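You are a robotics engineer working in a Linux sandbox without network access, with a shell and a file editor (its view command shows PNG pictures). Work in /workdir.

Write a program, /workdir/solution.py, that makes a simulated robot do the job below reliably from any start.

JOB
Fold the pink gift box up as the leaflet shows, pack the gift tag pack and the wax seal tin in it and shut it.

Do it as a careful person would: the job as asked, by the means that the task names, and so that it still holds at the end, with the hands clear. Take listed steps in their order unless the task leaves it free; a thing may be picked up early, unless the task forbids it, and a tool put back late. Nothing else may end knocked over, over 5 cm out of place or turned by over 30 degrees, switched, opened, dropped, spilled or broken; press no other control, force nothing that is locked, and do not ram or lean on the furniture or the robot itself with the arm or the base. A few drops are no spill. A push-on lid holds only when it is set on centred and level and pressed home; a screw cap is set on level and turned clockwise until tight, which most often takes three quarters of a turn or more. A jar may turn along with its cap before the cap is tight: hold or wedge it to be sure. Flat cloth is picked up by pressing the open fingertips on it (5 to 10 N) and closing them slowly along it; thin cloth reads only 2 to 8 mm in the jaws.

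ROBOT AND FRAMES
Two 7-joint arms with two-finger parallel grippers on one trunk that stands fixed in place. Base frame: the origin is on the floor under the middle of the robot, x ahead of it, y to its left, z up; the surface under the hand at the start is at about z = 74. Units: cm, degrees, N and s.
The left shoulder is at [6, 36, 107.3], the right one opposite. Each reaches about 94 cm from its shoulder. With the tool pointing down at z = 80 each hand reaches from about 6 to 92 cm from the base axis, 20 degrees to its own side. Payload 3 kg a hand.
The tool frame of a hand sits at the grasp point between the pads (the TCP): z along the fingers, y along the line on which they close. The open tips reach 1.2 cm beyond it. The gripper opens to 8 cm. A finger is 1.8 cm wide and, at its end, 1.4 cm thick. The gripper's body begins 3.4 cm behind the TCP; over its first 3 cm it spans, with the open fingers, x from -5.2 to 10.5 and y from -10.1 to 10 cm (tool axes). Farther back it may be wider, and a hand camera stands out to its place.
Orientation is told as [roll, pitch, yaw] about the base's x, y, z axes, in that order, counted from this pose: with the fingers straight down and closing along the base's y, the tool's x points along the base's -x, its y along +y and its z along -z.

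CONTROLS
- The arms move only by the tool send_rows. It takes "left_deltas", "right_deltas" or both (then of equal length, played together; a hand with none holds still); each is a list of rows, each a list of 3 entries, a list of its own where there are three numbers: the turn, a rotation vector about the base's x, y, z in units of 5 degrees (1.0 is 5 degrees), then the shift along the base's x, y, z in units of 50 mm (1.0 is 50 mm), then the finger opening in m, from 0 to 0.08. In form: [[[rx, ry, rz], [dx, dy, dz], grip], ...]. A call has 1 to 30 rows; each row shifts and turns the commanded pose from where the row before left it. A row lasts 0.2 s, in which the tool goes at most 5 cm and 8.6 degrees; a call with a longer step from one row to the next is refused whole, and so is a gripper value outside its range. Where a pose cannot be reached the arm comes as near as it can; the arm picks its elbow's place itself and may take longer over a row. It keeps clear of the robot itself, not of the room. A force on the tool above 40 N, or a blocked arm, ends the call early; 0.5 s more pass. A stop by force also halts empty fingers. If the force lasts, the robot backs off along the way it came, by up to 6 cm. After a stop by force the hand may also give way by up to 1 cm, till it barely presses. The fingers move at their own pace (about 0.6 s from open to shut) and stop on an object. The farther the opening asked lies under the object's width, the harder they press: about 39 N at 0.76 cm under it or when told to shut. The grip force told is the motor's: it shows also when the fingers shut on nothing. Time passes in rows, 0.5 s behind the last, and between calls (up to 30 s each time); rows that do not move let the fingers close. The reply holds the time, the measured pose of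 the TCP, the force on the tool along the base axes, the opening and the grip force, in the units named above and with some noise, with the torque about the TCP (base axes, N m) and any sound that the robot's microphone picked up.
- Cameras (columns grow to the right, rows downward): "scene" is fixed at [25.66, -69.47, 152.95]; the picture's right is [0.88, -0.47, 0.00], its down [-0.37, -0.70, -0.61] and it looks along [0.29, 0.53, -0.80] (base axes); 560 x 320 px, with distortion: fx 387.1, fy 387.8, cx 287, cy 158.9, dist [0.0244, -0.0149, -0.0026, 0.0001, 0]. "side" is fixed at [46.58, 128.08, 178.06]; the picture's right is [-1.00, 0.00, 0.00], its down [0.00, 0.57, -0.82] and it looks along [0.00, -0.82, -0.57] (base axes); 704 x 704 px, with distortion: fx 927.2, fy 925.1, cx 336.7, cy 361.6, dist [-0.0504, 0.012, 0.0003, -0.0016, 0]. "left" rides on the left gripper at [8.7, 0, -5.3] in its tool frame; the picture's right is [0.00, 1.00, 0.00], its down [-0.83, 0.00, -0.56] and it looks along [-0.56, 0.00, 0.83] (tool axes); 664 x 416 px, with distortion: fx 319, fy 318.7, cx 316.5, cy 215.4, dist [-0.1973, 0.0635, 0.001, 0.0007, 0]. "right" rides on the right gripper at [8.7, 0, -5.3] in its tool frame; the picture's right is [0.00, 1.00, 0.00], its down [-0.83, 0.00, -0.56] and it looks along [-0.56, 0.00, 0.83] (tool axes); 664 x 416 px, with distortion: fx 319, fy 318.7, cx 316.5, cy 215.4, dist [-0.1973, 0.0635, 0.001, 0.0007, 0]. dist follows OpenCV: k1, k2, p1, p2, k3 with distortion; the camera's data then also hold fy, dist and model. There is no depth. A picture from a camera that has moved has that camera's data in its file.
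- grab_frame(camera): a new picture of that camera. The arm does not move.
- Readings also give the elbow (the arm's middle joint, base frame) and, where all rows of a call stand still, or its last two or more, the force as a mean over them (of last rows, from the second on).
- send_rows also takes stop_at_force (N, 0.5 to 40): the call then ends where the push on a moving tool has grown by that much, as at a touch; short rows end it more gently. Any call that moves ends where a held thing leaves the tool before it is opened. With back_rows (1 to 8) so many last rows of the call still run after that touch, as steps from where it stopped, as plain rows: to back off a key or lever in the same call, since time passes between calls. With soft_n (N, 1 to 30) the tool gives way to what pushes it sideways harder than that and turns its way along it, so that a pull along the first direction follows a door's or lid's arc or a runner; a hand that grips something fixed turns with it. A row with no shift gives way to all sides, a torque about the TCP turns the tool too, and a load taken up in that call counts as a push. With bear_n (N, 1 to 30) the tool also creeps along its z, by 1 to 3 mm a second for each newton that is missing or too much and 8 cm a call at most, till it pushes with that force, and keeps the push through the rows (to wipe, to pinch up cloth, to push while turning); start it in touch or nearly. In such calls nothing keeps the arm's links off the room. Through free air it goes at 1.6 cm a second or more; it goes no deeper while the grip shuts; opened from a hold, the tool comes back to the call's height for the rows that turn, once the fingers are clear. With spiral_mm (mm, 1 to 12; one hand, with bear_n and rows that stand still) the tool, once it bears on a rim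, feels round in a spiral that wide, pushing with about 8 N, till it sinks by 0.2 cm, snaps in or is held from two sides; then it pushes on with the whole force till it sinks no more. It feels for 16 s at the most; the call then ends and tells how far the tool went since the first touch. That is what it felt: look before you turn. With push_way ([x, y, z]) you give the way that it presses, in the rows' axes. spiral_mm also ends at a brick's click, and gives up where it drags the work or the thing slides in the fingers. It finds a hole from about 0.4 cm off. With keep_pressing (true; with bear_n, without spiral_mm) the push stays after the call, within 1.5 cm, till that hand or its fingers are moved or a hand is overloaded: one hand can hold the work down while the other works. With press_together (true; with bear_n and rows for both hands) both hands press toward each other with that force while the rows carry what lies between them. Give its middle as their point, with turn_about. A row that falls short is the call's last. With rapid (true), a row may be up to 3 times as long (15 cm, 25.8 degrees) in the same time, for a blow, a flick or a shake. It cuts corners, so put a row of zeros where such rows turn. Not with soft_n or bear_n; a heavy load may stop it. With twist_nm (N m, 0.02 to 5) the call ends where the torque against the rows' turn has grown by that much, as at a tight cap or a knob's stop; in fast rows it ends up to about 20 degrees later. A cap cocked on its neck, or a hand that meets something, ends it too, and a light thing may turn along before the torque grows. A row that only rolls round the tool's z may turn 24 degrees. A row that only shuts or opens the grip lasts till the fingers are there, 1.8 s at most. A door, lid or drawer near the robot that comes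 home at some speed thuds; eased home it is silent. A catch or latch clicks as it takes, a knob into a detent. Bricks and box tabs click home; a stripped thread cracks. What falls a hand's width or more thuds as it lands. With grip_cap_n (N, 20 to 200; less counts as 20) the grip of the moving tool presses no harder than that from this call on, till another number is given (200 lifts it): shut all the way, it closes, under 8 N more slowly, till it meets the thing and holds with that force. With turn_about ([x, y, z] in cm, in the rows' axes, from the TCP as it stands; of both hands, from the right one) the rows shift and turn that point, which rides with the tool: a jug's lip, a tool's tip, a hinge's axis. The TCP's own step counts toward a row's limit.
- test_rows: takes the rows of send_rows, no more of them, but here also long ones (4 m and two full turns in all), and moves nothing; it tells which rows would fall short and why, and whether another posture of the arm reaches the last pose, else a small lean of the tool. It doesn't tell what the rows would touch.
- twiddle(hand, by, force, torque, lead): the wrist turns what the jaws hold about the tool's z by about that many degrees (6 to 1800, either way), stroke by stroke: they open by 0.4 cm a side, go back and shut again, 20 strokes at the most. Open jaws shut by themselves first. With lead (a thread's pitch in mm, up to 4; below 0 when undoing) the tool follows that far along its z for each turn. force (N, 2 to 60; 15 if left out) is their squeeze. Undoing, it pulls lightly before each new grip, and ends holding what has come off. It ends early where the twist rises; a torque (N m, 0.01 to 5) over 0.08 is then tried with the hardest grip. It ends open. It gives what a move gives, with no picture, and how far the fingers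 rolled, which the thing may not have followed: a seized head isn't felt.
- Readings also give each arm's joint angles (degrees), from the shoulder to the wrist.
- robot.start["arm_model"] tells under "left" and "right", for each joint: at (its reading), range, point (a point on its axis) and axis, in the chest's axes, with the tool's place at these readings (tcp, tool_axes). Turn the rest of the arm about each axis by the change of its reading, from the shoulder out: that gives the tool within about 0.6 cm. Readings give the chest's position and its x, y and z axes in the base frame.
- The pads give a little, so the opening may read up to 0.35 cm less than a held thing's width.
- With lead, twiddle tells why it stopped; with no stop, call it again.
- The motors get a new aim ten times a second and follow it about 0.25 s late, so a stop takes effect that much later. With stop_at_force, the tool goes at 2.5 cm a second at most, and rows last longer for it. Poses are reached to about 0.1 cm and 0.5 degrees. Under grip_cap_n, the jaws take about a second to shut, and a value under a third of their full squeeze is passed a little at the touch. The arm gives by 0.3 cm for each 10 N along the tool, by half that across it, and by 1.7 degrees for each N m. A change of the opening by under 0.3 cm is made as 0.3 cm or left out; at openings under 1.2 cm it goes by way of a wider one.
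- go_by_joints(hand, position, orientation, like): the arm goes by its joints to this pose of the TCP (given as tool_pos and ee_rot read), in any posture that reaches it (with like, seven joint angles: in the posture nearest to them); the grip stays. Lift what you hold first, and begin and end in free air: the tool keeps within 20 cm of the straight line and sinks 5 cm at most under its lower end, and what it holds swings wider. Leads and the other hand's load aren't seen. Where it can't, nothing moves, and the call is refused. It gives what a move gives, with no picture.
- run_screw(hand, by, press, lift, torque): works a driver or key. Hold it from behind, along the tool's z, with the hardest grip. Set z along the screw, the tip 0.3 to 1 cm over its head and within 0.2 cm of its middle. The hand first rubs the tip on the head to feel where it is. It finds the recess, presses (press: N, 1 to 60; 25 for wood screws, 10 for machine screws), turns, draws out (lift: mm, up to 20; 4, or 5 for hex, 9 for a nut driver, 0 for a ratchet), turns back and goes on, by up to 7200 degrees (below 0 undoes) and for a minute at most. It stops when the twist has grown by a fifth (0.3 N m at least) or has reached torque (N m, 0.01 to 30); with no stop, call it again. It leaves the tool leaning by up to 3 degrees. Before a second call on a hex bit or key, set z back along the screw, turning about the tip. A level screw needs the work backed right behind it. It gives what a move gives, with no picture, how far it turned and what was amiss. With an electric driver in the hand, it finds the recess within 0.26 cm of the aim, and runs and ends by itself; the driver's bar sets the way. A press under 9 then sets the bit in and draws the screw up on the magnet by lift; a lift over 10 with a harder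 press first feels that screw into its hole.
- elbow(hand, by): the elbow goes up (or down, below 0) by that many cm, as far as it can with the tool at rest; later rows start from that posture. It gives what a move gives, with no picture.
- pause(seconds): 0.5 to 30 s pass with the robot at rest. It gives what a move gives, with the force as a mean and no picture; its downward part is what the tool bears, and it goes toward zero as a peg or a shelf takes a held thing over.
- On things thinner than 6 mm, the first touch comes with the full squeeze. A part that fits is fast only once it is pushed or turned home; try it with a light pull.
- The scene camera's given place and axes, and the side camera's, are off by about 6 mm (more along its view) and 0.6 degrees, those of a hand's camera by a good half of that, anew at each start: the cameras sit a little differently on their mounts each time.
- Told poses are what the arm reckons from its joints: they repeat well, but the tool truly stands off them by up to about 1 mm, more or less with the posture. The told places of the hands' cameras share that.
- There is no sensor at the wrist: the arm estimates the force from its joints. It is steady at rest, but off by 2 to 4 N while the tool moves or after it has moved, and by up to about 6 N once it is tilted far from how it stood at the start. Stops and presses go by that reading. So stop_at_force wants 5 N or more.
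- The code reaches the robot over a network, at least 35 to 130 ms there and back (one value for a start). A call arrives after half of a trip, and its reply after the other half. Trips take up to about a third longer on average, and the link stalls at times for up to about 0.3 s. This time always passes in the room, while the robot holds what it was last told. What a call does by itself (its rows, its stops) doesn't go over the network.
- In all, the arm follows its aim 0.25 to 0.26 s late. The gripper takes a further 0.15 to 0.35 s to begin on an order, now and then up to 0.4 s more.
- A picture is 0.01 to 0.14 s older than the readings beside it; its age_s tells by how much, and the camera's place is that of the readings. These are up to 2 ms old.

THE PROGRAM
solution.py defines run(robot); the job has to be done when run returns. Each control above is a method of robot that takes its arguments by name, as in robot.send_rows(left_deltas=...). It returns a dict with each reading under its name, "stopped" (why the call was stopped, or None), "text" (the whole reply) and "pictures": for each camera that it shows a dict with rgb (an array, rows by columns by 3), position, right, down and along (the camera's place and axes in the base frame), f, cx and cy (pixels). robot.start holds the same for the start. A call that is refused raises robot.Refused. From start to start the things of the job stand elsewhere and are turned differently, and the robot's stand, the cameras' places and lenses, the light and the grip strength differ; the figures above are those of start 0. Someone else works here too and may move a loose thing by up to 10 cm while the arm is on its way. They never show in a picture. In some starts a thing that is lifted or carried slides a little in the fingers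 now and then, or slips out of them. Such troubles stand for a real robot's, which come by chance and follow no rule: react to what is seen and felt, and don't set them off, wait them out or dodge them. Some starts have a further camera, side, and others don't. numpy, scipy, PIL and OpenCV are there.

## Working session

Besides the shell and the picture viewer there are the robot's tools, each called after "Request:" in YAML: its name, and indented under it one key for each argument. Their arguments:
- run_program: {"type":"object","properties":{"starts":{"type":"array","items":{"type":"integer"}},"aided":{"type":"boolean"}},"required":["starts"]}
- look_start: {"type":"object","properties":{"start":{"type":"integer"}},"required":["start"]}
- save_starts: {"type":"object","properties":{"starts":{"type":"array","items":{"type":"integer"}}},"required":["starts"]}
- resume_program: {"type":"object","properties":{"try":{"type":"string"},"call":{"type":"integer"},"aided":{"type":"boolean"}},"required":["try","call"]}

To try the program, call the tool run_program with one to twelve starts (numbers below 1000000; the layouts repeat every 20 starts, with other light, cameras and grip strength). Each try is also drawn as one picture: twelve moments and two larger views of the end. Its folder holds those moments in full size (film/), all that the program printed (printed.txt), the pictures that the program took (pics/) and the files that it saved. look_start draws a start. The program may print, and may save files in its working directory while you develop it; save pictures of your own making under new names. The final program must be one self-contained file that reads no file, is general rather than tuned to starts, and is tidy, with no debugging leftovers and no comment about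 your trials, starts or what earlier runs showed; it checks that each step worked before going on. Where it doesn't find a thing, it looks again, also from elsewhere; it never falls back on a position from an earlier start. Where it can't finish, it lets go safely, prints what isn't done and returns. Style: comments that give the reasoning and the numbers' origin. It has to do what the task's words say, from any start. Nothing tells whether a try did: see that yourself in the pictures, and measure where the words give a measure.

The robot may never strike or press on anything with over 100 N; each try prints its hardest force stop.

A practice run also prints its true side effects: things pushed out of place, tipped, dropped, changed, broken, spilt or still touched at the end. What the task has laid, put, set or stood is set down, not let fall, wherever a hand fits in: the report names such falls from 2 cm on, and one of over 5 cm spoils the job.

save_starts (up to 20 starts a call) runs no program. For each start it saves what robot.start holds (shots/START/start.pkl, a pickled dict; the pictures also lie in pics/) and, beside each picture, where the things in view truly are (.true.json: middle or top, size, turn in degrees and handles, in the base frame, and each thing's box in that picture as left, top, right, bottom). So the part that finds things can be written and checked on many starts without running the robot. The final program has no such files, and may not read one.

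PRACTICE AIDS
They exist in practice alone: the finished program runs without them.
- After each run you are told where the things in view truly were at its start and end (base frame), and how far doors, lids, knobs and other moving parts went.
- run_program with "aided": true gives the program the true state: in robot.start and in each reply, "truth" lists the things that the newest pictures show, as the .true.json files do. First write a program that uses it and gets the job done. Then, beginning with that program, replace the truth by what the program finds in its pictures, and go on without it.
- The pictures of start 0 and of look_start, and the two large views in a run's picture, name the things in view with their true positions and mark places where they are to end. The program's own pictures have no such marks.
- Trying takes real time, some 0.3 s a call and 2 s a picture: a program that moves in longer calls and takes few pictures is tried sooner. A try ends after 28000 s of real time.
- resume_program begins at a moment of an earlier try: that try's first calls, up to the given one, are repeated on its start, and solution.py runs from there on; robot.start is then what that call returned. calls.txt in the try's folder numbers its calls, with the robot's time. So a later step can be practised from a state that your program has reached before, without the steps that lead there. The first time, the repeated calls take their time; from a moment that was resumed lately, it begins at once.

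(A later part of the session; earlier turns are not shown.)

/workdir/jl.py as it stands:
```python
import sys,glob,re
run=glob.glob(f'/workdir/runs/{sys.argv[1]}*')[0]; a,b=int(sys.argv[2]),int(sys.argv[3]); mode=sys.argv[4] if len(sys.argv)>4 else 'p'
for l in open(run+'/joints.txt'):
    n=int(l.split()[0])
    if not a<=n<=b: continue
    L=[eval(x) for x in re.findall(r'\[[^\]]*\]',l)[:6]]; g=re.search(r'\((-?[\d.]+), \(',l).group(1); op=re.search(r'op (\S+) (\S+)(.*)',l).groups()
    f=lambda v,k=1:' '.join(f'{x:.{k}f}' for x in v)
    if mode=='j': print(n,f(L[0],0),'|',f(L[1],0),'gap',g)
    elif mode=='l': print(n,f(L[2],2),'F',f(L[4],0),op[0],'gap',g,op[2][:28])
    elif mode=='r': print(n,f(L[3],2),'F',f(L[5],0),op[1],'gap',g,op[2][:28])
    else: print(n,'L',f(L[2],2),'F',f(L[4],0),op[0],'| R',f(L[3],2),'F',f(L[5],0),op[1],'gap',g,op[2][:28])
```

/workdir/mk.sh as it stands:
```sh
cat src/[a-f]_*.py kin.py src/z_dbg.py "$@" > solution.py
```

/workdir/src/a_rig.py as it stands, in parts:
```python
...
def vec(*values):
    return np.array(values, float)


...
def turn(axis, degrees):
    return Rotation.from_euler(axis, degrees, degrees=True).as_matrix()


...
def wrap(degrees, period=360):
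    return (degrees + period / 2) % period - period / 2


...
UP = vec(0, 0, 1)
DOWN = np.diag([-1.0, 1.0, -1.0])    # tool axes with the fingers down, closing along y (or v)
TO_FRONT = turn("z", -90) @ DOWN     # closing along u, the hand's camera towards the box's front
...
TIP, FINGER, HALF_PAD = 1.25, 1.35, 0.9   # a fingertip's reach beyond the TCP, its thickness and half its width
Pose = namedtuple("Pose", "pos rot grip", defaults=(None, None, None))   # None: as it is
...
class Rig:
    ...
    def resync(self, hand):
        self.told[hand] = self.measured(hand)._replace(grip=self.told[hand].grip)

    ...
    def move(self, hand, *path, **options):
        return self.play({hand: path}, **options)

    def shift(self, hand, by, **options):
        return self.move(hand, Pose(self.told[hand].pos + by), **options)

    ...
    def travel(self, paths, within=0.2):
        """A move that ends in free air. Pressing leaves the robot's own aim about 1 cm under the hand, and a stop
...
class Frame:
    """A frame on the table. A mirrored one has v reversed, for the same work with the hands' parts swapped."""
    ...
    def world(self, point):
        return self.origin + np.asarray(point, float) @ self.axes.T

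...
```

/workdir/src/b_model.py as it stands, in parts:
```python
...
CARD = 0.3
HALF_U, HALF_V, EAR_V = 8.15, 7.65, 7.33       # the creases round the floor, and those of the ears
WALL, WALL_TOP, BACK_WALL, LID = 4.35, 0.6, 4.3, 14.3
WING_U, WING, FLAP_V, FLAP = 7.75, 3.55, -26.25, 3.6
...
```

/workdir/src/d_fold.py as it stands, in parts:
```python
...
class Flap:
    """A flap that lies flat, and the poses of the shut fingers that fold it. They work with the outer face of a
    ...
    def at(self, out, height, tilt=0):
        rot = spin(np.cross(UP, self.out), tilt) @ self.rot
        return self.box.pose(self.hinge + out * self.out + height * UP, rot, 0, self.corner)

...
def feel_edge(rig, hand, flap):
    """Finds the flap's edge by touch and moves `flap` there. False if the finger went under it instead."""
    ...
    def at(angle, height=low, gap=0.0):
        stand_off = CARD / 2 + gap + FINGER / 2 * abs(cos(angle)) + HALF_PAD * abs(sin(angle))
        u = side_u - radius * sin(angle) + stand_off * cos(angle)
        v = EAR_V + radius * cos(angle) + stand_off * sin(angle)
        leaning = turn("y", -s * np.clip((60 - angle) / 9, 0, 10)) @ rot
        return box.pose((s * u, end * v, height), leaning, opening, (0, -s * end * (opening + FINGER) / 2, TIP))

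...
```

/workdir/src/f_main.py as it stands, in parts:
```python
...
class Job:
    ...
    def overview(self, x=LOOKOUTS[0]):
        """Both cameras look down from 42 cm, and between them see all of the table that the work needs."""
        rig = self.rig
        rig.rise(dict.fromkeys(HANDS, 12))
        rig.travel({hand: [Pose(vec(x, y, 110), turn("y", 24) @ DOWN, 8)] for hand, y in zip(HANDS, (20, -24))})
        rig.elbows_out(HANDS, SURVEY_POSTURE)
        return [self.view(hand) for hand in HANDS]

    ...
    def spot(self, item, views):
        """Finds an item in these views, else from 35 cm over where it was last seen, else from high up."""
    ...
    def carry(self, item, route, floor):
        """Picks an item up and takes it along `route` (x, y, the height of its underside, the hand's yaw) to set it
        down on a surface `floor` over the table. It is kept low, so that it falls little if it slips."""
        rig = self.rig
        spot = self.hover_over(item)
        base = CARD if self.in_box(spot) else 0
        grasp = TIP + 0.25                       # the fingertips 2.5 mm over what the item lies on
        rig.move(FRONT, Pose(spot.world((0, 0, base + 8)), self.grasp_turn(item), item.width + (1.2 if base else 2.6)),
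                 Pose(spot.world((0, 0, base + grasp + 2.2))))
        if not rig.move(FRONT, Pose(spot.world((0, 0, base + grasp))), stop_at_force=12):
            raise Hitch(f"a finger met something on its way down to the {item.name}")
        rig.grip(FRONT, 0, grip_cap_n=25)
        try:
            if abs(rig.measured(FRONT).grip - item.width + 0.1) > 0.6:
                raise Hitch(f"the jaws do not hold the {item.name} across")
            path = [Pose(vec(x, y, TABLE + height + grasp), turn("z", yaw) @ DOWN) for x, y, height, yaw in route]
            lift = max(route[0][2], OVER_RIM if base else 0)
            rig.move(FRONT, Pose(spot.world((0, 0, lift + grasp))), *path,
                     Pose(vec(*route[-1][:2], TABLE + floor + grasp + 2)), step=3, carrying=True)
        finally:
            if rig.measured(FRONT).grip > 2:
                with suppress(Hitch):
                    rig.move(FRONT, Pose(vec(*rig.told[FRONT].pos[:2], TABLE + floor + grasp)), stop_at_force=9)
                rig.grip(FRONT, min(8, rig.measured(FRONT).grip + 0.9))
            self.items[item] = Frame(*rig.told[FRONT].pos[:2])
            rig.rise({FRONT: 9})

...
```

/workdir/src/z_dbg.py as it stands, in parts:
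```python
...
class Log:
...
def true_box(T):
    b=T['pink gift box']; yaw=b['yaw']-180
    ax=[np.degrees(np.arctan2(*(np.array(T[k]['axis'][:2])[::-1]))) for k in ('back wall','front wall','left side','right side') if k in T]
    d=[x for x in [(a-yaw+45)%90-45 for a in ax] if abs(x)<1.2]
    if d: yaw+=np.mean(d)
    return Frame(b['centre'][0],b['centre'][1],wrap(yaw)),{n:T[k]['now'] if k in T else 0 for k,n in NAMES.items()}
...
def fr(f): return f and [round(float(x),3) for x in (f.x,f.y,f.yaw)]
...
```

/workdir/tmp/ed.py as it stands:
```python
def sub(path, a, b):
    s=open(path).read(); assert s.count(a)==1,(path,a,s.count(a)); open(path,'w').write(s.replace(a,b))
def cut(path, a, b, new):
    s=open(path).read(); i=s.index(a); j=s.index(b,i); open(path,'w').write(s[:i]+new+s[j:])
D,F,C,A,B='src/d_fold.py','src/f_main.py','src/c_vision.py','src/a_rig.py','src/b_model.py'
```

View /workdir/tmp/o.png

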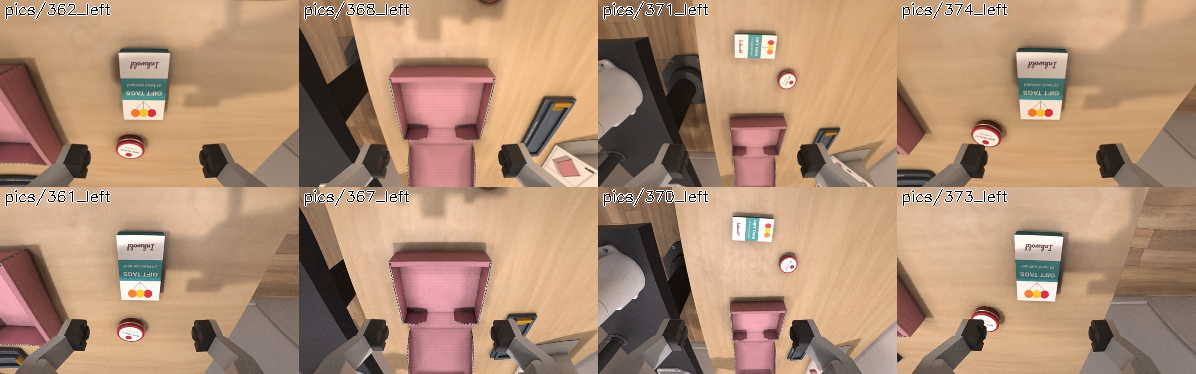

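```bash
cd /workdir && python - <<'E'
exec(open('tmp/ed.py').read())
sub(F,"""        if not rig.move(FRONT, Pose(spot.world((0, 0, base + grasp))), stop_at_force=12):
""","""        # The item may be moved even now. At 1 cm a second, the arm's lag adds under 10 N to a touch on its top.
        if not rig.move(FRONT, Pose(spot.world((0, 0, base + grasp))), stop_at_force=12, step=0.2):
""")
E
cat > tmp/x.py <<'E'
LAST=3
# practice only: drag the blank to another pose, then start the job
GOALS={(44,-26):(46,-30,88),(48,-16):(46,-18,-150)}
_run=run
def prelude(robot,goal):
    job=Job(Log(robot)); rig=job.rig; R=rig.robot
    job.overview()
    for k in range(4):
        box=true_box(R.T)[0]; print('pre',fr(box))
        d=wrap(goal[2]-box.yaw)
        if abs(d)<3 and np.hypot(goal[0]-box.x,goal[1]-box.y)<1.5: break
        y0=90-np.clip(d/2,-40,40); d=np.clip(d,-80,80)
        rig.travel({FRONT:[Pose(vec(45,38,105),TO_FRONT)]})
        p=box.world((0,-5,0)); q=Frame(goal[0],goal[1],box.yaw+d).world((0,-5,0))
        rig.travel({BACK:[Pose(p+UP*8,turn('z',y0)@DOWN,8)]})
        rig.move(BACK,Pose(p+UP*(TIP+CARD+1)),Pose(p+UP*(TIP+CARD)),step=0.5)
        rig.move(BACK,*[Pose()]*4,bear_n=10,push_way=[0,0,-1]); rig.resync(BACK)
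        z=rig.told[BACK].pos[2]
        rig.move(BACK,*[Pose(vec(*(p+(q-p)*t)[:2],z),turn('z',y0+d*t)@DOWN) for t in np.linspace(0,1,25)[1:]],bear_n=10,push_way=[0,0,-1]); rig.resync(BACK)
        job.overview()
    return rig.reply
class Again:
    def __init__(s,r,start): s._r=r; s.start=start; s.Refused=r.Refused
    def __getattr__(s,k): return getattr(s._r,k)
def run(robot):
    b=[t for t in robot.start['truth'] if t['name']=='pink gift box'][0]['centre']
    key=min(GOALS,key=lambda k:np.hypot(k[0]-b[0],k[1]-b[1]))
    _run(Again(robot,prelude(robot,GOALS[key])))
E
sh mk.sh tmp/x.py
```

```text
(no output)
```

Request:
run_program:
  starts: [308,330]
  aided: true

```text
start 308: the program ran to its end; ended at 274 s after 143 calls; force stops 0; side effects: none; picture: runs/117_start308/film.png
truly, at the start (base frame, cm): pink gift box middle [44.4, -26.2, 74.1], turned -112.0 degrees; gift tag pack middle [38.7, 4.5, 74.8], turned 169.0 degrees; pink gift box inside top [44.6, -26.3, 74.3], turned -112.0 degrees; wax seal tin middle [51.9, 3.9, 74.8], turned -116.0 degrees; iron type holder middle [64.0, -6.0, 75.0], turned -90.0 degrees; pink gift box left front ear middle [38.9, -13.0, 74.1], turned to -0.0 degrees (shut 90.0, open 0.0); pink gift box left side middle [48.2, -16.7, 74.1], turned to 0.0 degrees (shut 90.0, open 0.0); pink gift box right lid wing middle [58.9, -42.1, 74.1], turned to 0.0 degrees (shut 90.0, open 0.0); pink gift box right back ear middle [49.6, -39.4, 74.1], turned to 0.0 degrees (shut 90.0, open 0.0); pink gift box lid middle [62.2, -33.4, 74.1], turned to 0.0 degrees (shut 90.0, open 0.0); pink gift box back wall middle [53.5, -29.9, 74.1], turned to -0.0 degrees (shut 90.0, open 0.0); pink gift box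 left back ear middle [57.3, -20.3, 74.1], turned to 0.0 degrees (shut 90.0, open 0.0); pink gift box right side middle [40.6, -35.8, 74.1], turned to 0.0 degrees (shut 90.0, open 0.0); pink gift box lid flap middle [70.4, -36.6, 74.1], turned to 0.0 degrees (shut 90.0, open 0.0); roller handle middle [64.0, -56.1, 76.5], turned -90.0 degrees; pink gift box front wall middle [35.3, -22.6, 74.1], turned to -0.0 degrees (shut 90.0, open 0.0)
truly, at the end (base frame, cm): pink gift box middle [42.0, 2.9, 74.1], turned 179.0 degrees; gift tag pack middle [42.0, 40.8, 74.8], turned -90.0 degrees; pink gift box inside top [42.0, 2.8, 74.3], turned 179.0 degrees; wax seal tin middle [53.9, 38.9, 74.8], turned -116.0 degrees; pink gift box lid flap middle [41.6, -25.0, 74.2], turned to -0.0 degrees (shut 90.0, open 0.0); pink gift box front wall middle [42.2, 12.8, 74.2], turned to 0.1 degrees (shut 90.0, open 0.0); pink gift box left front ear middle [51.3, 12.7, 76.3], turned to -18.1 degrees (shut 90.0, open 0.0); pink gift box wall top middle [42.2, 15.2, 74.2], turned to -0.0 degrees (shut 90.0, open 0.0); pink gift box right front ear middle [32.6, 12.7, 76.3], turned to -31.6 degrees (shut 90.0, open 0.0); pink gift box inner wall middle [42.2, 17.7, 74.2], turned to -0.0 degrees (shut 90.0, open 0.0); pink gift box left side middle [50.3, 2.8, 76.3], turned to 87.1 degrees (shut 90.0, open 0.0); pink gift box right side middle [33.9, 3.1, 76.3], turned to 90.3 degrees (shut 90.0, open 0.0); pink gift box lid middle [41.7, -16.2, 74.2], turned to -0.0 degrees (shut 90.0, open 0.0); pink gift box left lid wing middle [51.1, -16.6, 74.2], turned to 0.1 degrees (shut 90.0, open 0.0); pink gift box right lid wing middle [32.4, -16.3, 74.2], turned to 0.1 degrees (shut 90.0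, open 0.0); pink gift box left back ear middle [50.9, -6.8, 76.2], turned to -18.3 degrees (shut 90.0, open 0.0)
truly, parts that move: pink gift box left front ear turns from 90 (shut) to 0 (open) degrees: -0 at the start, -42.8 to 0.3 on the way, -18.1 at the end; pink gift box left side turns from 90 (shut) to 0 (open) degrees: 0 at the start, -0.1 to 150.3 on the way, 87.1 at the end; pink gift box right lid wing turns from 90 (shut) to 0 (open) degrees: 0 at the start, 0 to 0.1 on the way, 0.1 at the end; pink gift box right back ear turns from 90 (shut) to 0 (open) degrees: 0 at the start, -62 to 0.1 on the way, -31.7 at the end; pink gift box lid turns from 90 (shut) to 0 (open) degrees: 0 at the start, -0.2 to 0.1 on the way, -0 at the end; pink gift box back wall turns from 90 (shut) to 0 (open) degrees: -0 at the start, -0.3 to 0.2 on the way, 0 at the end; pink gift box left back ear turns from 90 (shut) to 0 (open) degrees: 0 at the start, -42.7 to 0.2 on the way, -18.3 at the end; pink gift box right side turns from 90 (shut) to 0 (open) degrees: 0 at the start, 0 to 155.5 on the way, 90.3 at the end
pre [44.4, -26.2, 68.305]
pre [45.0, -27.9, 71.928]
pre [45.3, -28.0, 72.474]
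pre [45.7, -27.9, 73.191]
== 0 clear_table
[13|110]C 45.7 -28.1 72.9 q1.00 err -0.06 -0.00 -0.3 
   mounts [ 0.12  0.26  0.14  0.43 -0.21 -0.18] [ 0.02  0.18  0.59 -0.04 -0.06 -0.02]
   13 pack 38.9 4.3 80 s0.83 err 0.2 -0.2
   13 tin 51.9 3.7 0 s0.87 err 0.0 -0.2
   16 pack 38.9 4.4 80 s0.76 err 0.2 -0.1
   25 pack 42.0 40.7 0 s0.81 err 0.0 -0.1
   28 tin 51.9 3.8 0 s0.92 err 0.0 -0.1
   37 tin 54.0 38.9 0 s0.91 err 0.1 0.0
[43|159]S 45.7 -28.0 73.0 q1.00 err -0.04 0.04 -0.2 
== 1 fold_first_side
[65|206]S 45.8 -28.1 73.3 q0.99 err -0.13 0.01 -0.4 s-=90/90 fe-=-31/-32 be-=-31/-32
== 2 place_blank
[79|235]S 42.3 3.0 -0.1 q0.92 err 0.13 0.02 -0.1 
== 3 fold_second_side
[95|274] 42.1 2.8 -1.1 q0.99 err 0.14 -0.08 -0.2 s+=87/87 s-=89/90 fe+=-18/-18 be+=11/-18
DONE 0.01978260731068151 0.02373803814888806

start 330: the program ran to its end; ended at 290 s after 153 calls; force stops 0; side effects: none; picture: runs/117_start330/film.png
truly, at the start (base frame, cm): pink gift box middle [47.9, -16.4, 74.1], turned 6.0 degrees; gift tag pack middle [35.7, 18.4, 74.8], turned -59.0 degrees; pink gift box inside top [47.9, -16.2, 74.3], turned 6.0 degrees; wax seal tin middle [51.1, 20.1, 74.8], turned -77.0 degrees; pink gift box front wall middle [49.0, -26.1, 74.1], turned to -0.0 degrees (shut 90.0, open 0.0); pink gift box right side middle [58.2, -15.2, 74.1], turned to 0.0 degrees (shut 90.0, open 0.0); pink gift box wall top middle [49.2, -28.6, 74.1], turned to -0.0 degrees (shut 90.0, open 0.0); pink gift box right front ear middle [59.2, -25.2, 74.1], turned to -0.0 degrees (shut 90.0, open 0.0); pink gift box inner wall middle [49.5, -31.0, 74.1], turned to 0.0 degrees (shut 90.0, open 0.0); pink gift box back wall middle [46.9, -6.6, 74.1], turned to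 -0.0 degrees (shut 90.0, open 0.0); pink gift box left side middle [37.7, -17.5, 74.1], turned to 0.0 degrees (shut 90.0, open 0.0); pink gift box right back ear middle [57.1, -5.5, 74.1], turned to 0.0 degrees (shut 90.0, open 0.0); pink gift box left front ear middle [38.8, -27.4, 74.1], turned to -0.0 degrees (shut 90.0, open 0.0); iron type holder middle [64.0, 9.0, 75.0], turned -90.0 degrees; pink gift box left back ear middle [36.6, -7.8, 74.1], turned to 0.0 degrees (shut 90.0, open 0.0); pink gift box lid middle [45.9, 2.7, 74.1], turned to 0.0 degrees (shut 90.0, open 0.0)
truly, at the end (base frame, cm): pink gift box middle [42.4, 2.7, 74.1], turned -180.0 degrees; gift tag pack middle [42.3, 40.9, 74.8], turned -90.0 degrees; pink gift box inside top [42.4, 2.6, 74.3], turned -180.0 degrees; wax seal tin middle [54.0, 39.0, 74.8], turned -76.0 degrees; pink gift box lid flap middle [42.6, -25.2, 74.2], turned to 0.0 degrees (shut 90.0, open 0.0); pink gift box front wall middle [42.4, 12.6, 74.2], turned to 0.1 degrees (shut 90.0, open 0.0); pink gift box right front ear middle [33.0, 12.4, 76.3], turned to -26.1 degrees (shut 90.0, open 0.0); pink gift box wall top middle [42.3, 15.0, 74.2], turned to -0.0 degrees (shut 90.0, open 0.0); pink gift box left front ear middle [51.7, 12.6, 76.2], turned to -21.7 degrees (shut 90.0, open 0.0); pink gift box inner wall middle [42.3, 17.5, 74.2], turned to -0.0 degrees (shut 90.0, open 0.0); pink gift box right side middle [34.2, 2.7, 76.3], turned to 89.0 degrees (shut 90.0, open 0.0); pink gift box left side middle [50.7, 2.8, 76.3], turned to 85.5 degrees (shut 90.0, open 0.0); pink gift box lid middle [42.5, -16.4, 74.2], turned to -0.0 degrees (shut 90.0, open 0.0); pink gift box right lid wing middle [33.2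, -16.7, 74.2], turned to 0.0 degrees (shut 90.0, open 0.0); pink gift box left lid wing middle [51.9, -16.6, 74.2], turned to 0.0 degrees (shut 90.0, open 0.0); pink gift box right back ear middle [33.2, -6.8, 76.3], turned to -26.2 degrees (shut 90.0, open 0.0)
truly, parts that move: pink gift box front wall turns from 90 (shut) to 0 (open) degrees: -0 at the start, -0 to 0.2 on the way, 0.1 at the end; pink gift box right side turns from 90 (shut) to 0 (open) degrees: 0 at the start, -0.1 to 153.2 on the way, 89 at the end; pink gift box wall top turns from 90 (shut) to 0 (open) degrees: -0 at the start, -0 to -0 on the way, -0 at the end; pink gift box right front ear turns from 90 (shut) to 0 (open) degrees: -0 at the start, -54 to 0.2 on the way, -26.1 at the end; pink gift box inner wall turns from 90 (shut) to 0 (open) degrees: 0 at the start, 0 to 0 on the way, -0 at the end; pink gift box back wall turns from 90 (shut) to 0 (open) degrees: -0 at the start, -0.2 to 0.2 on the way, 0 at the end; pink gift box left side turns from 90 (shut) to 0 (open) degrees: 0 at the start, 0 to 151.9 on the way, 85.5 at the end; pink gift box right back ear turns from 90 (shut) to 0 (open) degrees: 0 at the start, -54 to 0.3 on the way, -26.2 at the end
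pre [47.9, -16.4, -173.66]
pre [46.0, -17.9, -165.548]
pre [45.5, -18.4, -161.384]
pre [45.4, -18.4, -159.578]
== 0 clear_table
[14|113]C 45.5 -18.5 -158.1 q1.00 err -0.02 0.22 0.2 
   mounts [ 0.23  0.17 -0.21  0.07 -0.28 -0.34] [-0.    0.17  0.2   0.12  0.01  0.17]
   14 pack 35.7 17.9 32 s0.86 err 0.0 -0.5
   14 tin 51.0 19.9 0 s0.88 err -0.1 -0.2
   17 pack 35.7 18.1 32 s0.82 err 0.0 -0.3
   26 pack 42.2 40.7 0 s0.83 err -0.1 -0.2
   29 tin 51.2 20.0 0 s0.92 err 0.1 -0.1
   38 tin 54.0 38.9 0 s0.91 err 0.0 -0.1
[44|162]S 45.5 -18.5 -158.2 q1.00 err -0.02 0.23 0.1 
== 1 fold_first_side
[62|202]S 45.7 -18.4 -158.9 q0.99 err -0.04 0.32 -0.1 s+=87/88 fe+=-21/-22 be+=-20/0
== 2 place_blank
[75|227]S 49.8 -19.7 -85.0 q0.93 err 0.22 0.16 -0.2 
[88|252]S 42.3 2.5 0.1 q0.98 err -0.04 -0.30 0.1 
== 3 fold_second_side
[104|290] 42.5 2.7 0.5 q0.97 err 0.11 -0.01 0.1 s+=85/86 s-=88/89 fe-=-26/-26 be-=-24/-26
DONE 0.10391480975339054 0.08708199279927623
```

```bash
cd /workdir && cat > tmp/x.py <<'E'
LAST=3
_run=run
def prelude(robot,goal):
    job=Job(Log(robot)); rig=job.rig; R=rig.robot
    job.overview()
    for k in range(4):
        box=true_box(R.T)[0]; print('pre',fr(box))
        d=wrap(goal-box.yaw)
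        if d<2: break
        rig.travel({BACK:[Pose(vec(48,-50,108),DOWN)]})
        flap=Flap(box,(HALF_U,5),(1,0),WALL,turn('z',-90)@DOWN)
        rig.travel({FRONT:[flap.at(2,7)]})
        feel_edge(rig,FRONT,flap)
        rig.shift(FRONT,-(box.axes@flap.out)*min(7,max(0.2,np.radians(d)*19-1)),step=0.6)
        job.overview()
    return rig.reply
class Again:
    def __init__(s,r,start): s._r=r; s.start=start; s.Refused=r.Refused
    def __getattr__(s,k): return getattr(s._r,k)
def run(robot):
    import os
    n=int(re.findall(r'start(\d+)',os.getcwd())[0]) if 'start' in os.getcwd() else int(robot.start['pictures']['left']['rgb'].sum())
    goal=GOAL
    _run(Again(robot,prelude(robot,goal)))
GOAL=86
E
sh mk.sh tmp/x.py
```

```text
(no output)
```

Request:
run_program:
  starts: [328]
  aided: true

```text
start 328: the program ran to its end; ended at 261 s after 134 calls; force stops 0; side effects: none; picture: runs/118_start328/film.png
truly, at the start (base frame, cm): pink gift box middle [44.4, -26.2, 74.1], turned -112.0 degrees; gift tag pack middle [38.7, 4.5, 74.8], turned 169.0 degrees; pink gift box inside top [44.6, -26.3, 74.3], turned -112.0 degrees; wax seal tin middle [51.9, 3.9, 74.8], turned -116.0 degrees; pink gift box right side middle [40.6, -35.8, 74.1], turned to 0.0 degrees (shut 90.0, open 0.0); pink gift box front wall middle [35.3, -22.6, 74.1], turned to -0.0 degrees (shut 90.0, open 0.0); pink gift box back wall middle [53.5, -29.9, 74.1], turned to -0.0 degrees (shut 90.0, open 0.0); pink gift box right front ear middle [31.3, -32.1, 74.1], turned to -0.0 degrees (shut 90.0, open 0.0); pink gift box wall top middle [33.0, -21.7, 74.1], turned to -0.0 degrees (shut 90.0, open 0.0); pink gift box right back ear middle [49.6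, -39.4, 74.1], turned to 0.0 degrees (shut 90.0, open 0.0); pink gift box left side middle [48.2, -16.7, 74.1], turned to 0.0 degrees (shut 90.0, open 0.0); pink gift box inner wall middle [30.7, -20.7, 74.1], turned to 0.0 degrees (shut 90.0, open 0.0); pink gift box left front ear middle [38.9, -13.0, 74.1], turned to -0.0 degrees (shut 90.0, open 0.0); iron type holder middle [64.0, -6.0, 75.0], turned -90.0 degrees; pink gift box left back ear middle [57.3, -20.3, 74.1], turned to 0.0 degrees (shut 90.0, open 0.0); pink gift box lid middle [62.2, -33.4, 74.1], turned to 0.0 degrees (shut 90.0, open 0.0)
truly, at the end (base frame, cm): pink gift box middle [42.1, 2.8, 74.2], turned 179.0 degrees; gift tag pack middle [41.9, 41.2, 74.8], turned -91.0 degrees; pink gift box inside top [42.1, 2.6, 74.3], turned 179.0 degrees; wax seal tin middle [53.7, 39.3, 74.8], turned -116.0 degrees; pink gift box lid flap middle [41.7, -25.2, 74.2], turned to 0.0 degrees (shut 90.0, open 0.0); pink gift box front wall middle [42.2, 12.6, 74.2], turned to 0.2 degrees (shut 90.0, open 0.0); pink gift box left front ear middle [51.3, 12.5, 76.3], turned to -18.5 degrees (shut 90.0, open 0.0); pink gift box wall top middle [42.3, 15.1, 74.2], turned to 0.0 degrees (shut 90.0, open 0.0); pink gift box right front ear middle [32.6, 12.6, 76.2], turned to -30.6 degrees (shut 90.0, open 0.0); pink gift box inner wall middle [42.3, 17.5, 74.2], turned to -0.0 degrees (shut 90.0, open 0.0); pink gift box left side middle [50.3, 2.7, 76.3], turned to 87.4 degrees (shut 90.0, open 0.0); pink gift box right side middle [33.9, 2.9, 76.3], turned to 87.5 degrees (shut 90.0, open 0.0); pink gift box lid middle [41.8, -16.4, 74.1], turned to 0.0 degrees (shut 90.0, open 0.0); pink gift box left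 lid wing middle [51.2, -16.8, 74.2], turned to 0.0 degrees (shut 90.0, open 0.0); pink gift box right lid wing middle [32.5, -16.5, 74.2], turned to 0.0 degrees (shut 90.0, open 0.0); pink gift box left back ear middle [51.0, -7.0, 76.3], turned to -18.5 degrees (shut 90.0, open 0.0)
truly, parts that move: pink gift box right side turns from 90 (shut) to 0 (open) degrees: 0 at the start, -0.1 to 155.2 on the way, 87.5 at the end; pink gift box front wall turns from 90 (shut) to 0 (open) degrees: -0 at the start, -0 to 0.3 on the way, 0.2 at the end; pink gift box back wall turns from 90 (shut) to 0 (open) degrees: -0 at the start, -0.3 to 0.2 on the way, -0 at the end; pink gift box right front ear turns from 90 (shut) to 0 (open) degrees: -0 at the start, -60.8 to 0.1 on the way, -30.6 at the end; pink gift box wall top turns from 90 (shut) to 0 (open) degrees: -0 at the start, -0 to -0 on the way, 0 at the end; pink gift box right back ear turns from 90 (shut) to 0 (open) degrees: 0 at the start, -60.8 to 0.1 on the way, -30.6 at the end; pink gift box left side turns from 90 (shut) to 0 (open) degrees: 0 at the start, -0.1 to 150.3 on the way, 87.4 at the end; pink gift box inner wall turns from 90 (shut) to 0 (open) degrees: 0 at the start, 0 to 0 on the way, -0 at the end
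pre [44.4, -26.2, 68.305]
pre [43.5, -31.3, 79.028]
pre [43.7, -33.3, 83.66]
pre [43.9, -34.3, 86.566]
== 0 clear_table
[12|88]C 43.7 -34.4 86.3 q1.00 err -0.14 0.16 -0.3 
   mounts [ 0.13 -0.06  0.41  0.1  -0.12 -0.15] [ 0.05  0.16 -0.83 -0.12  0.21  0.03]
   12 pack 38.7 4.4 80 s0.83 err 0.0 -0.1
   12 tin 51.8 3.8 0 s0.86 err -0.1 -0.1
   15 pack 38.7 4.4 80 s0.79 err 0.0 -0.1
   24 pack 41.7 41.2 0 s0.82 err -0.2 -0.0
   27 tin 51.9 3.8 0 s0.91 err 0.0 -0.1
   37 tin 53.7 39.2 0 s0.92 err 0.0 -0.1
[43|142]S 43.7 -34.4 86.3 q1.00 err -0.13 0.19 -0.3 
== 1 fold_first_side
[64|192]S 43.9 -34.5 86.9 q0.99 err -0.08 0.14 -0.3 s-=89/90 fe-=-31/0 be-=-31/-31
== 2 place_blank
[78|221]S 42.2 2.9 -0.1 q0.95 err 0.01 0.01 -0.1 
== 3 fold_second_side
[95|260] 42.1 2.7 -0.9 q0.99 err -0.00 -0.05 -0.3 s+=86/87 s-=86/88 fe+=-19/-18 be+=-16/-18
DONE 0.027579595205557736 0.03046574411709048
```

```bash
cd /workdir && python - <<'E'
s=open('tmp/x.py').read()
s=s.replace("""        rig.travel({BACK:[Pose(vec(48,-50,108),DOWN)]})
""","""        if box.y<-32:
            flap=Flap(box,(-WING_U,-17.5),(-1,0),WING,turn('z',90)@DOWN)
            rig.travel({BACK:[flap.at(2,9)]}); feel_edge(rig,BACK,flap)
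            rig.shift(BACK,-(box.axes@flap.out)*3,step=0.6); job.overview(); continue
        rig.travel({BACK:[Pose(vec(48,-50,108),DOWN)]})
""").replace('range(4)','range(8)').replace('GOAL=86','GOAL=99')
open('tmp/x.py','w').write(s)
E
sh mk.sh tmp/x.py
```

```text
(no output)
```

Request:
run_program:
  starts: [348]
  aided: true

```text
start 348: the program ran to its end; ended at 449 s after 235 calls; force stops 0; side effects: none; picture: runs/119_start348/film.png
truly, at the start (base frame, cm): pink gift box middle [44.4, -26.2, 74.1], turned -112.0 degrees; gift tag pack middle [38.7, 4.5, 74.8], turned 169.0 degrees; pink gift box inside top [44.6, -26.3, 74.3], turned -112.0 degrees; wax seal tin middle [51.9, 3.9, 74.8], turned -116.0 degrees; iron type holder middle [64.0, -6.0, 75.0], turned -90.0 degrees; pink gift box right back ear middle [49.6, -39.4, 74.1], turned to 0.0 degrees (shut 90.0, open 0.0); pink gift box right side middle [40.6, -35.8, 74.1], turned to 0.0 degrees (shut 90.0, open 0.0); pink gift box right lid wing middle [58.9, -42.1, 74.1], turned to 0.0 degrees (shut 90.0, open 0.0); pink gift box right front ear middle [31.3, -32.1, 74.1], turned to -0.0 degrees (shut 90.0, open 0.0); pink gift box back wall middle [53.5, -29.9, 74.1], turned to -0.0 degrees (shut 90.0, open 0.0); pink gift box lid middle [62.2, -33.4, 74.1], turned to 0.0 degrees (shut 90.0, open 0.0); pink gift box left back ear middle [57.3, -20.3, 74.1], turned to 0.0 degrees (shut 90.0, open 0.0); pink gift box front wall middle [35.3, -22.6, 74.1], turned to -0.0 degrees (shut 90.0, open 0.0); pink gift box left side middle [48.2, -16.7, 74.1], turned to 0.0 degrees (shut 90.0, open 0.0); pink gift box wall top middle [33.0, -21.7, 74.1], turned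 to -0.0 degrees (shut 90.0, open 0.0); roller handle middle [64.0, -56.1, 76.5], turned -90.0 degrees
truly, at the end (base frame, cm): pink gift box middle [42.5, 2.9, 74.1], turned -179.0 degrees; gift tag pack middle [42.3, 41.3, 74.8], turned -91.0 degrees; pink gift box inside top [42.5, 2.7, 74.3], turned -179.0 degrees; wax seal tin middle [53.9, 39.1, 74.8], turned -116.0 degrees; pink gift box lid flap middle [42.8, -25.1, 74.1], turned to 0.0 degrees (shut 90.0, open 0.0); pink gift box front wall middle [42.4, 12.7, 74.2], turned to 0.2 degrees (shut 90.0, open 0.0); pink gift box wall top middle [42.4, 15.2, 74.2], turned to 0.0 degrees (shut 90.0, open 0.0); pink gift box right front ear middle [33.1, 12.6, 76.3], turned to -24.4 degrees (shut 90.0, open 0.0); pink gift box left front ear middle [51.9, 12.7, 76.2], turned to -26.0 degrees (shut 90.0, open 0.0); pink gift box inner wall middle [42.3, 17.6, 74.2], turned to -0.0 degrees (shut 90.0, open 0.0); pink gift box right side middle [34.3, 2.8, 76.3], turned to 88.6 degrees (shut 90.0, open 0.0); pink gift box left side middle [50.8, 2.9, 76.3], turned to 85.2 degrees (shut 90.0, open 0.0); pink gift box lid middle [42.7, -16.3, 74.2], turned to -0.0 degrees (shut 90.0, open 0.0); pink gift box right lid wing middle [33.3, -16.6, 74.2], turned to 0.0 degrees (shut 90.0, open 0.0); pink gift box left lid wing middle [52.0, -16.5, 74.2], turned to 0.0 degrees (shut 90.0, open 0.0); pink gift box right back ear middle [33.4, -6.8, 76.3], turned to -24.4 degrees (shut 90.0, open 0.0)
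truly, parts that move: pink gift box right back ear turns from 90 (shut) to 0 (open) degrees: 0 at the start, -51.8 to 0.1 on the way, -24.4 at the end; pink gift box right side turns from 90 (shut) to 0 (open) degrees: 0 at the start, 0 to 152.6 on the way, 88.6 at the end; pink gift box right lid wing turns from 90 (shut) to 0 (open) degrees: 0 at the start, -0.2 to 0 on the way, 0 at the end; pink gift box right front ear turns from 90 (shut) to 0 (open) degrees: -0 at the start, -51.9 to 0.1 on the way, -24.4 at the end; pink gift box back wall turns from 90 (shut) to 0 (open) degrees: -0 at the start, -0.1 to 0.2 on the way, 0 at the end; pink gift box lid turns from 90 (shut) to 0 (open) degrees: 0 at the start, 0 to 0.1 on the way, -0 at the end; pink gift box left back ear turns from 90 (shut) to 0 (open) degrees: 0 at the start, -53.8 to 0.1 on the way, -26 at the end; pink gift box front wall turns from 90 (shut) to 0 (open) degrees: -0 at the start, -0 to 0.2 on the way, 0.2 at the end
d 4.0 degrees)
   72 right handjoint 7 at its end (1 is at the shoulder); short by 0.4 cm and 0.0 degrees)
   73 right handjoint 7 at its end (1 is at the shoulder); short by 1.8 cm and 0.0 degrees)
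   74 right handjoint 7 at its end (1 is at the shoulder); short by 4.5 cm and 3.0 degrees)
pre [43.7, -33.7, 93.434]
   79 right handjoint 7 at its end (1 is at the shoulder); short by 0.9 cm and 5.0 degrees)
   80 right handjoint 7 at its end (1 is at the shoulder); short by 0.9 cm and 5.0 degrees)
   85 right handjoint 7 at its end (1 is at the shoulder); short by 0.4 cm and 0.0 degrees)
   86 right handjoint 7 at its end (1 is at the shoulder); short by 1.8 cm and 0.0 degrees)
   87 right handjoint 7 at its end (1 is at the shoulder); short by 3.4 cm and 3.0 degrees)
pre [43.7, -33.7, 93.434]
   92 right handjoint 7 at its end (1 is at the shoulder); short by 1.0 cm and 5.0 degrees)
   93 right handjoint 7 at its end (1 is at the shoulder); short by 0.9 cm and 5.0 degrees)
   98 right handjoint 7 at its end (1 is at the shoulder); short by 0.3 cm and 0.0 degrees)
   99 right handjoint 7 at its end (1 is at the shoulder); short by 1.8 cm and 0.0 degrees)
   100 right handjoint 7 at its end (1 is at the shoulder); short by 3.4 cm and 3.0 degrees)
== 0 clear_table
[12|206]C 43.6 -33.8 93.5 q1.00 err -0.05 0.07 0.0 
   mounts [-0.02 -0.04  0.    0.26 -0.24 -0.3 ] [ 0.09 -0.   -0.6  -0.18  0.12  0.01]
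   12 pack 38.7 4.6 80 s0.81 err 0.0 0.1
   12 tin 51.9 4.0 0 s0.88 err 0.0 0.1
   15 pack 38.7 4.6 80 s0.81 err 0.0 0.1
   24 pack 42.3 41.3 0 s0.83 err 0.0 0.0
   27 tin 51.9 4.0 0 s0.91 err 0.0 0.1
   36 tin 53.9 39.1 0 s0.91 err -0.0 -0.0
[41|254]S 43.6 -33.7 93.5 q1.00 err -0.04 0.07 0.1 
== 1 fold_first_side
   42 left hand (row 22: the arm would meet the other arm; short by 1.5 cm and 5.0 degrees)
   43 left hand  (row 1: the arm would meet the other arm; short by 0.8 cm and 3.0 degrees)
   54 left hand (row 11: the arm would meet the other arm; short by 0.8 cm and 0.0 degrees)
[62|306]S 43.7 -33.9 92.4 q1.00 err -0.03 0.06 0.1 s+=41/41 fe+=2/0 be+=1/0
[77|344]S 43.8 -34.1 91.8 q0.93 err -0.11 0.05 0.1 s+=91/89 fe+=-28/-26 be+=-6/-26
== 2 place_blank
[90|368]S 42.2 -31.6 90.5 q0.95 err 0.01 0.16 -0.4 
[102|388]S 42.3 -30.0 85.1 q0.94 err -0.02 0.10 0.2 
[114|410]S 42.4 3.0 0.2 q0.93 err 0.10 0.10 0.2 
== 3 fold_second_side
[131|448] 42.5 2.9 0.5 q0.97 err 0.04 -0.01 0.1 s+=84/85 s-=88/89 fe-=-25/-24 be-=-20/-24
DONE 0.0070717393735316575 0.02366821735044277
```

```bash
cd /workdir && python - <<'E'
s=open('tmp/x.py').read()
s=s.replace("WING,turn('z',90)@DOWN)","WING,turn('z',-90)@DOWN)").replace('GOAL=99','GOAL=105').replace('range(8)','range(10)').replace('LAST=3','LAST=99')
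s=s.replace("job=Job(Log(robot)); rig=job.rig; R=rig.robot","job=Job(Log(robot)); rig=job.rig; R=rig.robot")
open('tmp/x.py','w').write(s)
E
sh mk.sh tmp/x.py
```

```text
(no output)
```

Request:
run_program:
  starts: [368]
  aided: true

```text
start 368: the program ran to its end; ended at 985 s after 514 calls; force stops 0; side effects: none; picture: runs/120_start368/film.png
truly, at the start (base frame, cm): pink gift box middle [44.4, -26.2, 74.1], turned -112.0 degrees; gift tag pack middle [38.7, 4.5, 74.8], turned 169.0 degrees; pink gift box inside top [44.6, -26.3, 74.3], turned -112.0 degrees; wax seal tin middle [51.9, 3.9, 74.8], turned -116.0 degrees; pink gift box right back ear middle [49.6, -39.4, 74.1], turned to 0.0 degrees (shut 90.0, open 0.0); pink gift box right side middle [40.6, -35.8, 74.1], turned to 0.0 degrees (shut 90.0, open 0.0); pink gift box right lid wing middle [58.9, -42.1, 74.1], turned to 0.0 degrees (shut 90.0, open 0.0); pink gift box back wall middle [53.5, -29.9, 74.1], turned to -0.0 degrees (shut 90.0, open 0.0); pink gift box right front ear middle [31.3, -32.1, 74.1], turned to -0.0 degrees (shut 90.0, open 0.0); iron type holder middle [64.0, -6.0, 75.0], turned -90.0 degrees; pink gift box lid middle [62.2, -33.4, 74.1], turned to 0.0 degrees (shut 90.0, open 0.0); pink gift box front wall middle [35.3, -22.6, 74.1], turned to -0.0 degrees (shut 90.0, open 0.0); roller handle middle [64.0, -56.1, 76.5], turned -90.0 degrees; pink gift box wall top middle [33.0, -21.7, 74.1], turned to -0.0 degrees (shut 90.0, open 0.0); pink gift box left back ear middle [57.3, -20.3, 74.1], turned to 0.0 degrees (shut 90.0, open 0.0); pink gift box inner wall middle [30.7, -20.7, 74.1], turned to 0.0 degrees (shut 90.0, open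 0.0)
truly, at the end (base frame, cm): pink gift box middle [43.1, 18.3, 74.1], turned -179.0 degrees; gift tag pack middle [43.1, 14.9, 75.1], turned -90.0 degrees; pink gift box inside top [43.1, 18.1, 74.3], turned -179.0 degrees; pink gift box lid middle [43.1, 17.6, 78.3], turned to 94.0 degrees (shut 90.0, open 0.0); pink gift box right lid wing middle [35.5, 17.8, 76.7], turned to 92.0 degrees (shut 90.0, open 0.0); pink gift box right side middle [34.9, 18.2, 76.3], turned to 89.3 degrees (shut 90.0, open 0.0); pink gift box wall top middle [43.0, 25.6, 78.5], turned to 78.1 degrees (shut 90.0, open 0.0); pink gift box right back ear middle [37.4, 10.9, 76.3], turned to 89.6 degrees (shut 90.0, open 0.0); pink gift box right front ear middle [37.6, 25.6, 76.3], turned to 89.5 degrees (shut 90.0, open 0.0); pink gift box lid flap middle [43.0, 24.8, 76.4], turned to 85.6 degrees (shut 90.0, open 0.0); pink gift box inner wall middle [43.0, 25.3, 76.5], turned to 100.7 degrees (shut 90.0, open 0.0); pink gift box back wall middle [43.2, 10.5, 76.3], turned to 87.2 degrees (shut 90.0, open 0.0); pink gift box front wall middle [43.0, 26.0, 76.3], turned to 89.5 degrees (shut 90.0, open 0.0); pink gift box left lid wing middle [50.7, 17.9, 76.7], turned to 92.9 degrees (shut 90.0, open 0.0); pink gift box left front ear middle [48.5, 25.7, 76.3], turned to 89.6 degrees (shut 90.0, open 0.0); pink gift box left back ear middle [48.9, 11.0, 76.3], turned to 89.3 degrees (shut 90.0, open 0.0)
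truly, parts that move: pink gift box right back ear turns from 90 (shut) to 0 (open) degrees: 0 at the start, -56.1 to 155 on the way, 89.6 at the end; pink gift box right side turns from 90 (shut) to 0 (open) degrees: 0 at the start, -0.1 to 153.8 on the way, 89.3 at the end; pink gift box right lid wing turns from 90 (shut) to 0 (open) degrees: 0 at the start, -0.2 to 161.5 on the way, 92 at the end; pink gift box back wall turns from 90 (shut) to 0 (open) degrees: -0 at the start, -0.7 to 90.6 on the way, 87.2 at the end; pink gift box right front ear turns from 90 (shut) to 0 (open) degrees: -0 at the start, -56.2 to 157.5 on the way, 89.5 at the end; pink gift box lid turns from 90 (shut) to 0 (open) degrees: 0 at the start, -0.3 to 94 on the way, 94 at the end; pink gift box front wall turns from 90 (shut) to 0 (open) degrees: -0 at the start, -0 to 91 on the way, 89.5 at the end; pink gift box wall top turns from 90 (shut) to 0 (open) degrees: -0 at the start, -0 to 80.7 on the way, 78.1 at the end
6.34]
== 0 clear_table
[12|214]C 44.0 -35.5 96.3 q1.00 err -0.01 0.09 -0.0 
   mounts [0.17 0.28 0.67 0.16 0.16 0.01] [ 0.2  -0.38 -0.24 -0.36  0.06 -0.17]
   12 pack 38.6 4.3 80 s0.83 err -0.1 -0.2
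   12 tin 51.6 3.7 0 s0.87 err -0.3 -0.2
   15 pack 38.7 4.4 80 s0.78 err 0.0 -0.1
   24 pack 41.7 41.2 0 s0.83 err -0.1 0.1
   27 tin 51.9 3.8 0 s0.93 err 0.0 -0.1
   36 tin 53.9 38.8 0 s0.92 err 0.1 -0.0
[41|265]S 44.0 -35.5 96.4 q1.00 err -0.01 0.07 0.1 
== 1 fold_first_side
[64|314]S 44.2 -35.7 95.2 q1.00 err -0.07 0.14 0.1 s+=8/11 fe+=4/0 be+=1/0
[85|365]S 44.3 -35.9 94.1 q0.99 err -0.09 0.09 0.1 s+=86/89 fe+=-26/-27 be+=-24/-27
== 2 place_blank
[97|390]S 42.1 -31.5 90.2 q0.95 err -0.01 0.09 0.2 
[111|415]S 40.6 -30.0 85.2 q0.94 err -0.03 0.16 0.3 
[124|441]S 42.1 2.9 -0.4 q0.98 err 0.02 0.03 0.2 
== 3 fold_second_side
[142|483] 42.2 2.8 -0.1 q0.97 err -0.02 -0.13 0.0 s+=84/84 s-=89/90 fe-=-28/-28 be-=-26/-28
== 4 fold_front_ears
[168|530] 42.2 2.8 -0.2 q0.90 err -0.03 -0.07 -0.1 fe+=96/89 fe-=91/90
== 5 fold_front_wall
[186|564] 42.2 2.7 -0.4 q0.99 err 0.02 -0.15 -0.4 FW=46/47 WT=5/6 IW=3/1
== 6 fold_inner_wall
[196|585] 42.2 2.5 -0.4 q0.98 err 0.04 -0.23 0.0 FW=18/21 WT=14/7 IW=52/56
== 7 lock_inner_wall
   223 heard: click, click
[228|634] 42.2 2.6 -0.1 q1.00 err 0.01 -0.18 -0.1 FW=91/89 WT=78/79 IW=100/100
== 8 fold_back_ears
[246|671] 42.3 2.6 -0.1 q0.99 err 0.05 -0.23 -0.1 be+=70/88 be-=70/88
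== 9 move_box_along
[254|684] 43.0 19.1 -0.2 q0.99 err 0.00 -0.25 -0.2 
== 10 fold_back_wall
[278|732] 42.9 19.2 0.4 q0.99 err 0.01 -0.15 0.0 BW=11/0 LID=23/16 FL=17/16
[288|756] 43.0 19.1 0.4 q0.99 err 0.06 -0.12 -0.0 BW=35/0 LID=23/17 FL=17/15
== 11 fold_wings_and_flap
[302|784] 42.9 19.0 0.5 q0.99 err 0.00 -0.22 0.1 BW=7/0 LID=24/15 FL=17/15
[339|864] 43.0 18.8 0.1 q0.99 err 0.02 -0.15 -0.3 w+=92/93 w-=92/92 BW=17/0 LID=8/12 FL=69/68
[341|868]side 42.8 19.0 0.5 q0.93 err -0.17 -0.00 0.0 BW=11/0 LID=19/12 FL=62/68
[355|896] 43.0 18.6 0.3 q0.99 err 0.02 -0.21 -0.1 BW=23/0 LID=16/16 FL=69/68
== 12 pack_items
   358 pack 41.7 41.2 0 s0.85 err -0.1 0.1
[367|922] 43.0 18.6 0.4 q0.99 err 0.05 -0.20 -0.0 
   367 pack 42.9 15.2 0 s0.85 err -0.2 -0.2
   370 tin 53.9 38.8 0 s0.92 err 0.1 -0.0
[379|941] 43.0 18.6 0.3 q0.99 err 0.04 -0.22 -0.1 
   379 tin 43.1 21.2 0 s0.92 err -0.0 -0.4
== 13 shut_box
[398|980] 43.1 18.1 0.5 q1.00 err 0.03 -0.16 -0.1 BW=87/87 LID=93/94
[400|984]side 43.3 18.2 0.5 q0.94 err 0.23 -0.12 -0.1 LID=93/94
DONE 87.5322503384324 92.60689148579402
```

```bash
cd /workdir && grep -n "pre \|hand" runs/120_start368/printed.txt | cut -c1-150 | head -30; python jl.py 120_start368 42 66 p | cut -c1-170
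```

```text
1:pre [44.4, -26.2, 68.305]
2:pre [43.6, -33.1, 83.66]
3:pre [43.3, -30.9, 89.427]
4:pre [44.1, -35.4, 96.34]
5:pre [44.1, -35.4, 96.34]
6:pre [44.1, -35.5, 96.34]
7:pre [44.1, -35.5, 96.34]
8:pre [44.1, -35.5, 96.34]
9:pre [44.1, -35.5, 96.34]
10:pre [44.1, -35.5, 96.34]
42 L 50.52 -22.88 83.10 F -0 -0 0 0.0 | R 39.97 -38.07 83.38 F 2 2 2 6.97 gap 5.6  
43 L 50.68 -22.63 83.26 F -1 -1 0 0.0 | R 40.16 -38.23 83.28 F 2 1 1 6.97 gap 6.3  
44 L 50.67 -22.63 83.26 F 0 -0 0 0.0 | R 40.18 -38.20 81.80 F 1 1 0 6.97 gap 6.3  
45 L 50.66 -22.64 83.26 F -0 0 1 0.0 | R 40.19 -38.18 75.63 F -0 0 7 6.97 gap 7.7  
46 L 50.64 -22.62 83.28 F -0 0 1 0.0 | R 40.19 -38.18 75.59 F -5 -0 28 6.97 gap 7.7  
47 L 48.86 -22.81 81.87 F -1 -0 1 0.0 | R 40.19 -38.18 75.59 F -5 -0 28 6.97 gap 5.9  
48 L 48.86 -22.77 75.55 F -1 1 7 0.0 | R 40.20 -38.18 75.59 F -4 -0 28 6.97 gap 4.9  
49 L 48.61 -20.32 75.39 F -1 0 1 0.0 | R 40.20 -38.18 75.59 F -4 0 28 6.97 gap 6.1  
50 L 48.63 -21.16 75.51 F -2 3 2 0.0 | R 40.22 -38.19 75.59 F -4 -0 29 6.97 gap 5.9  stopped in row 11 (left han
51 L 48.68 -21.52 75.55 F -0 2 2 0.0 | R 40.23 -38.19 75.59 F -4 -0 27 6.97 gap 5.7  stopped in row 6 (left hand
52 L 48.75 -21.77 75.53 F -1 -1 2 0.0 | R 40.24 -38.19 75.59 F -4 -0 27 6.97 gap 5.5  stopped in row 5 (left hand
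53 L 48.77 -21.92 75.52 F -1 -1 2 0.0 | R 40.24 -38.19 75.59 F -4 -0 27 6.97 gap 5.5  stopped in row 3 (left hand
54 L 48.78 -21.95 75.51 F -1 3 3 0.0 | R 40.24 -38.19 75.59 F -4 -0 27 6.97 gap 5.5  
55 L 49.48 -28.45 76.36 F -2 1 1 0.0 | R 40.34 -38.28 75.61 F -1 -2 26 6.95 gap 2.4  
56 L 49.50 -28.44 76.38 F -1 1 1 0.0 | R 40.34 -38.27 75.61 F -0 -2 26 6.95 gap 2.4  
57 L 48.85 -23.09 81.69 F -1 -0 -0 0.0 | R 40.35 -38.26 75.61 F -1 -2 27 6.95 gap 5.4  
58 L 48.92 -23.12 87.14 F -1 0 -0 0.0 | R 40.21 -38.20 86.33 F 2 1 -1 6.97 gap 3.5  
59 L 48.89 -23.13 87.11 F -1 -1 1 0.0 | R 40.15 -38.20 87.29 F -0 2 1 6.97 gap 3.3  
60 L 53.44 19.95 109.78 F -1 -1 0 8.0 | R 53.36 -23.93 109.96 F -0 -1 0 7.96 gap 22.9  
61 L 53.54 19.98 109.99 F 0 -2 0 8.0 | R 53.36 -23.94 109.93 F -0 -1 0 7.96 gap 22.9  
62 L 53.60 19.97 110.05 F -1 -0 0 8.0 | R 53.48 -23.98 109.99 F 0 -2 -1 7.96 gap 23.0  
65 L 51.04 -23.02 83.27 F 0 1 0 0.0 | R 40.31 -38.28 83.30 F 2 1 1 6.97 gap 6.0  
66 L 51.01 -23.01 83.31 F -1 0 1 0.0 | R 40.22 -38.26 81.86 F 1 -0 2 6.97 gap 6.4  
```

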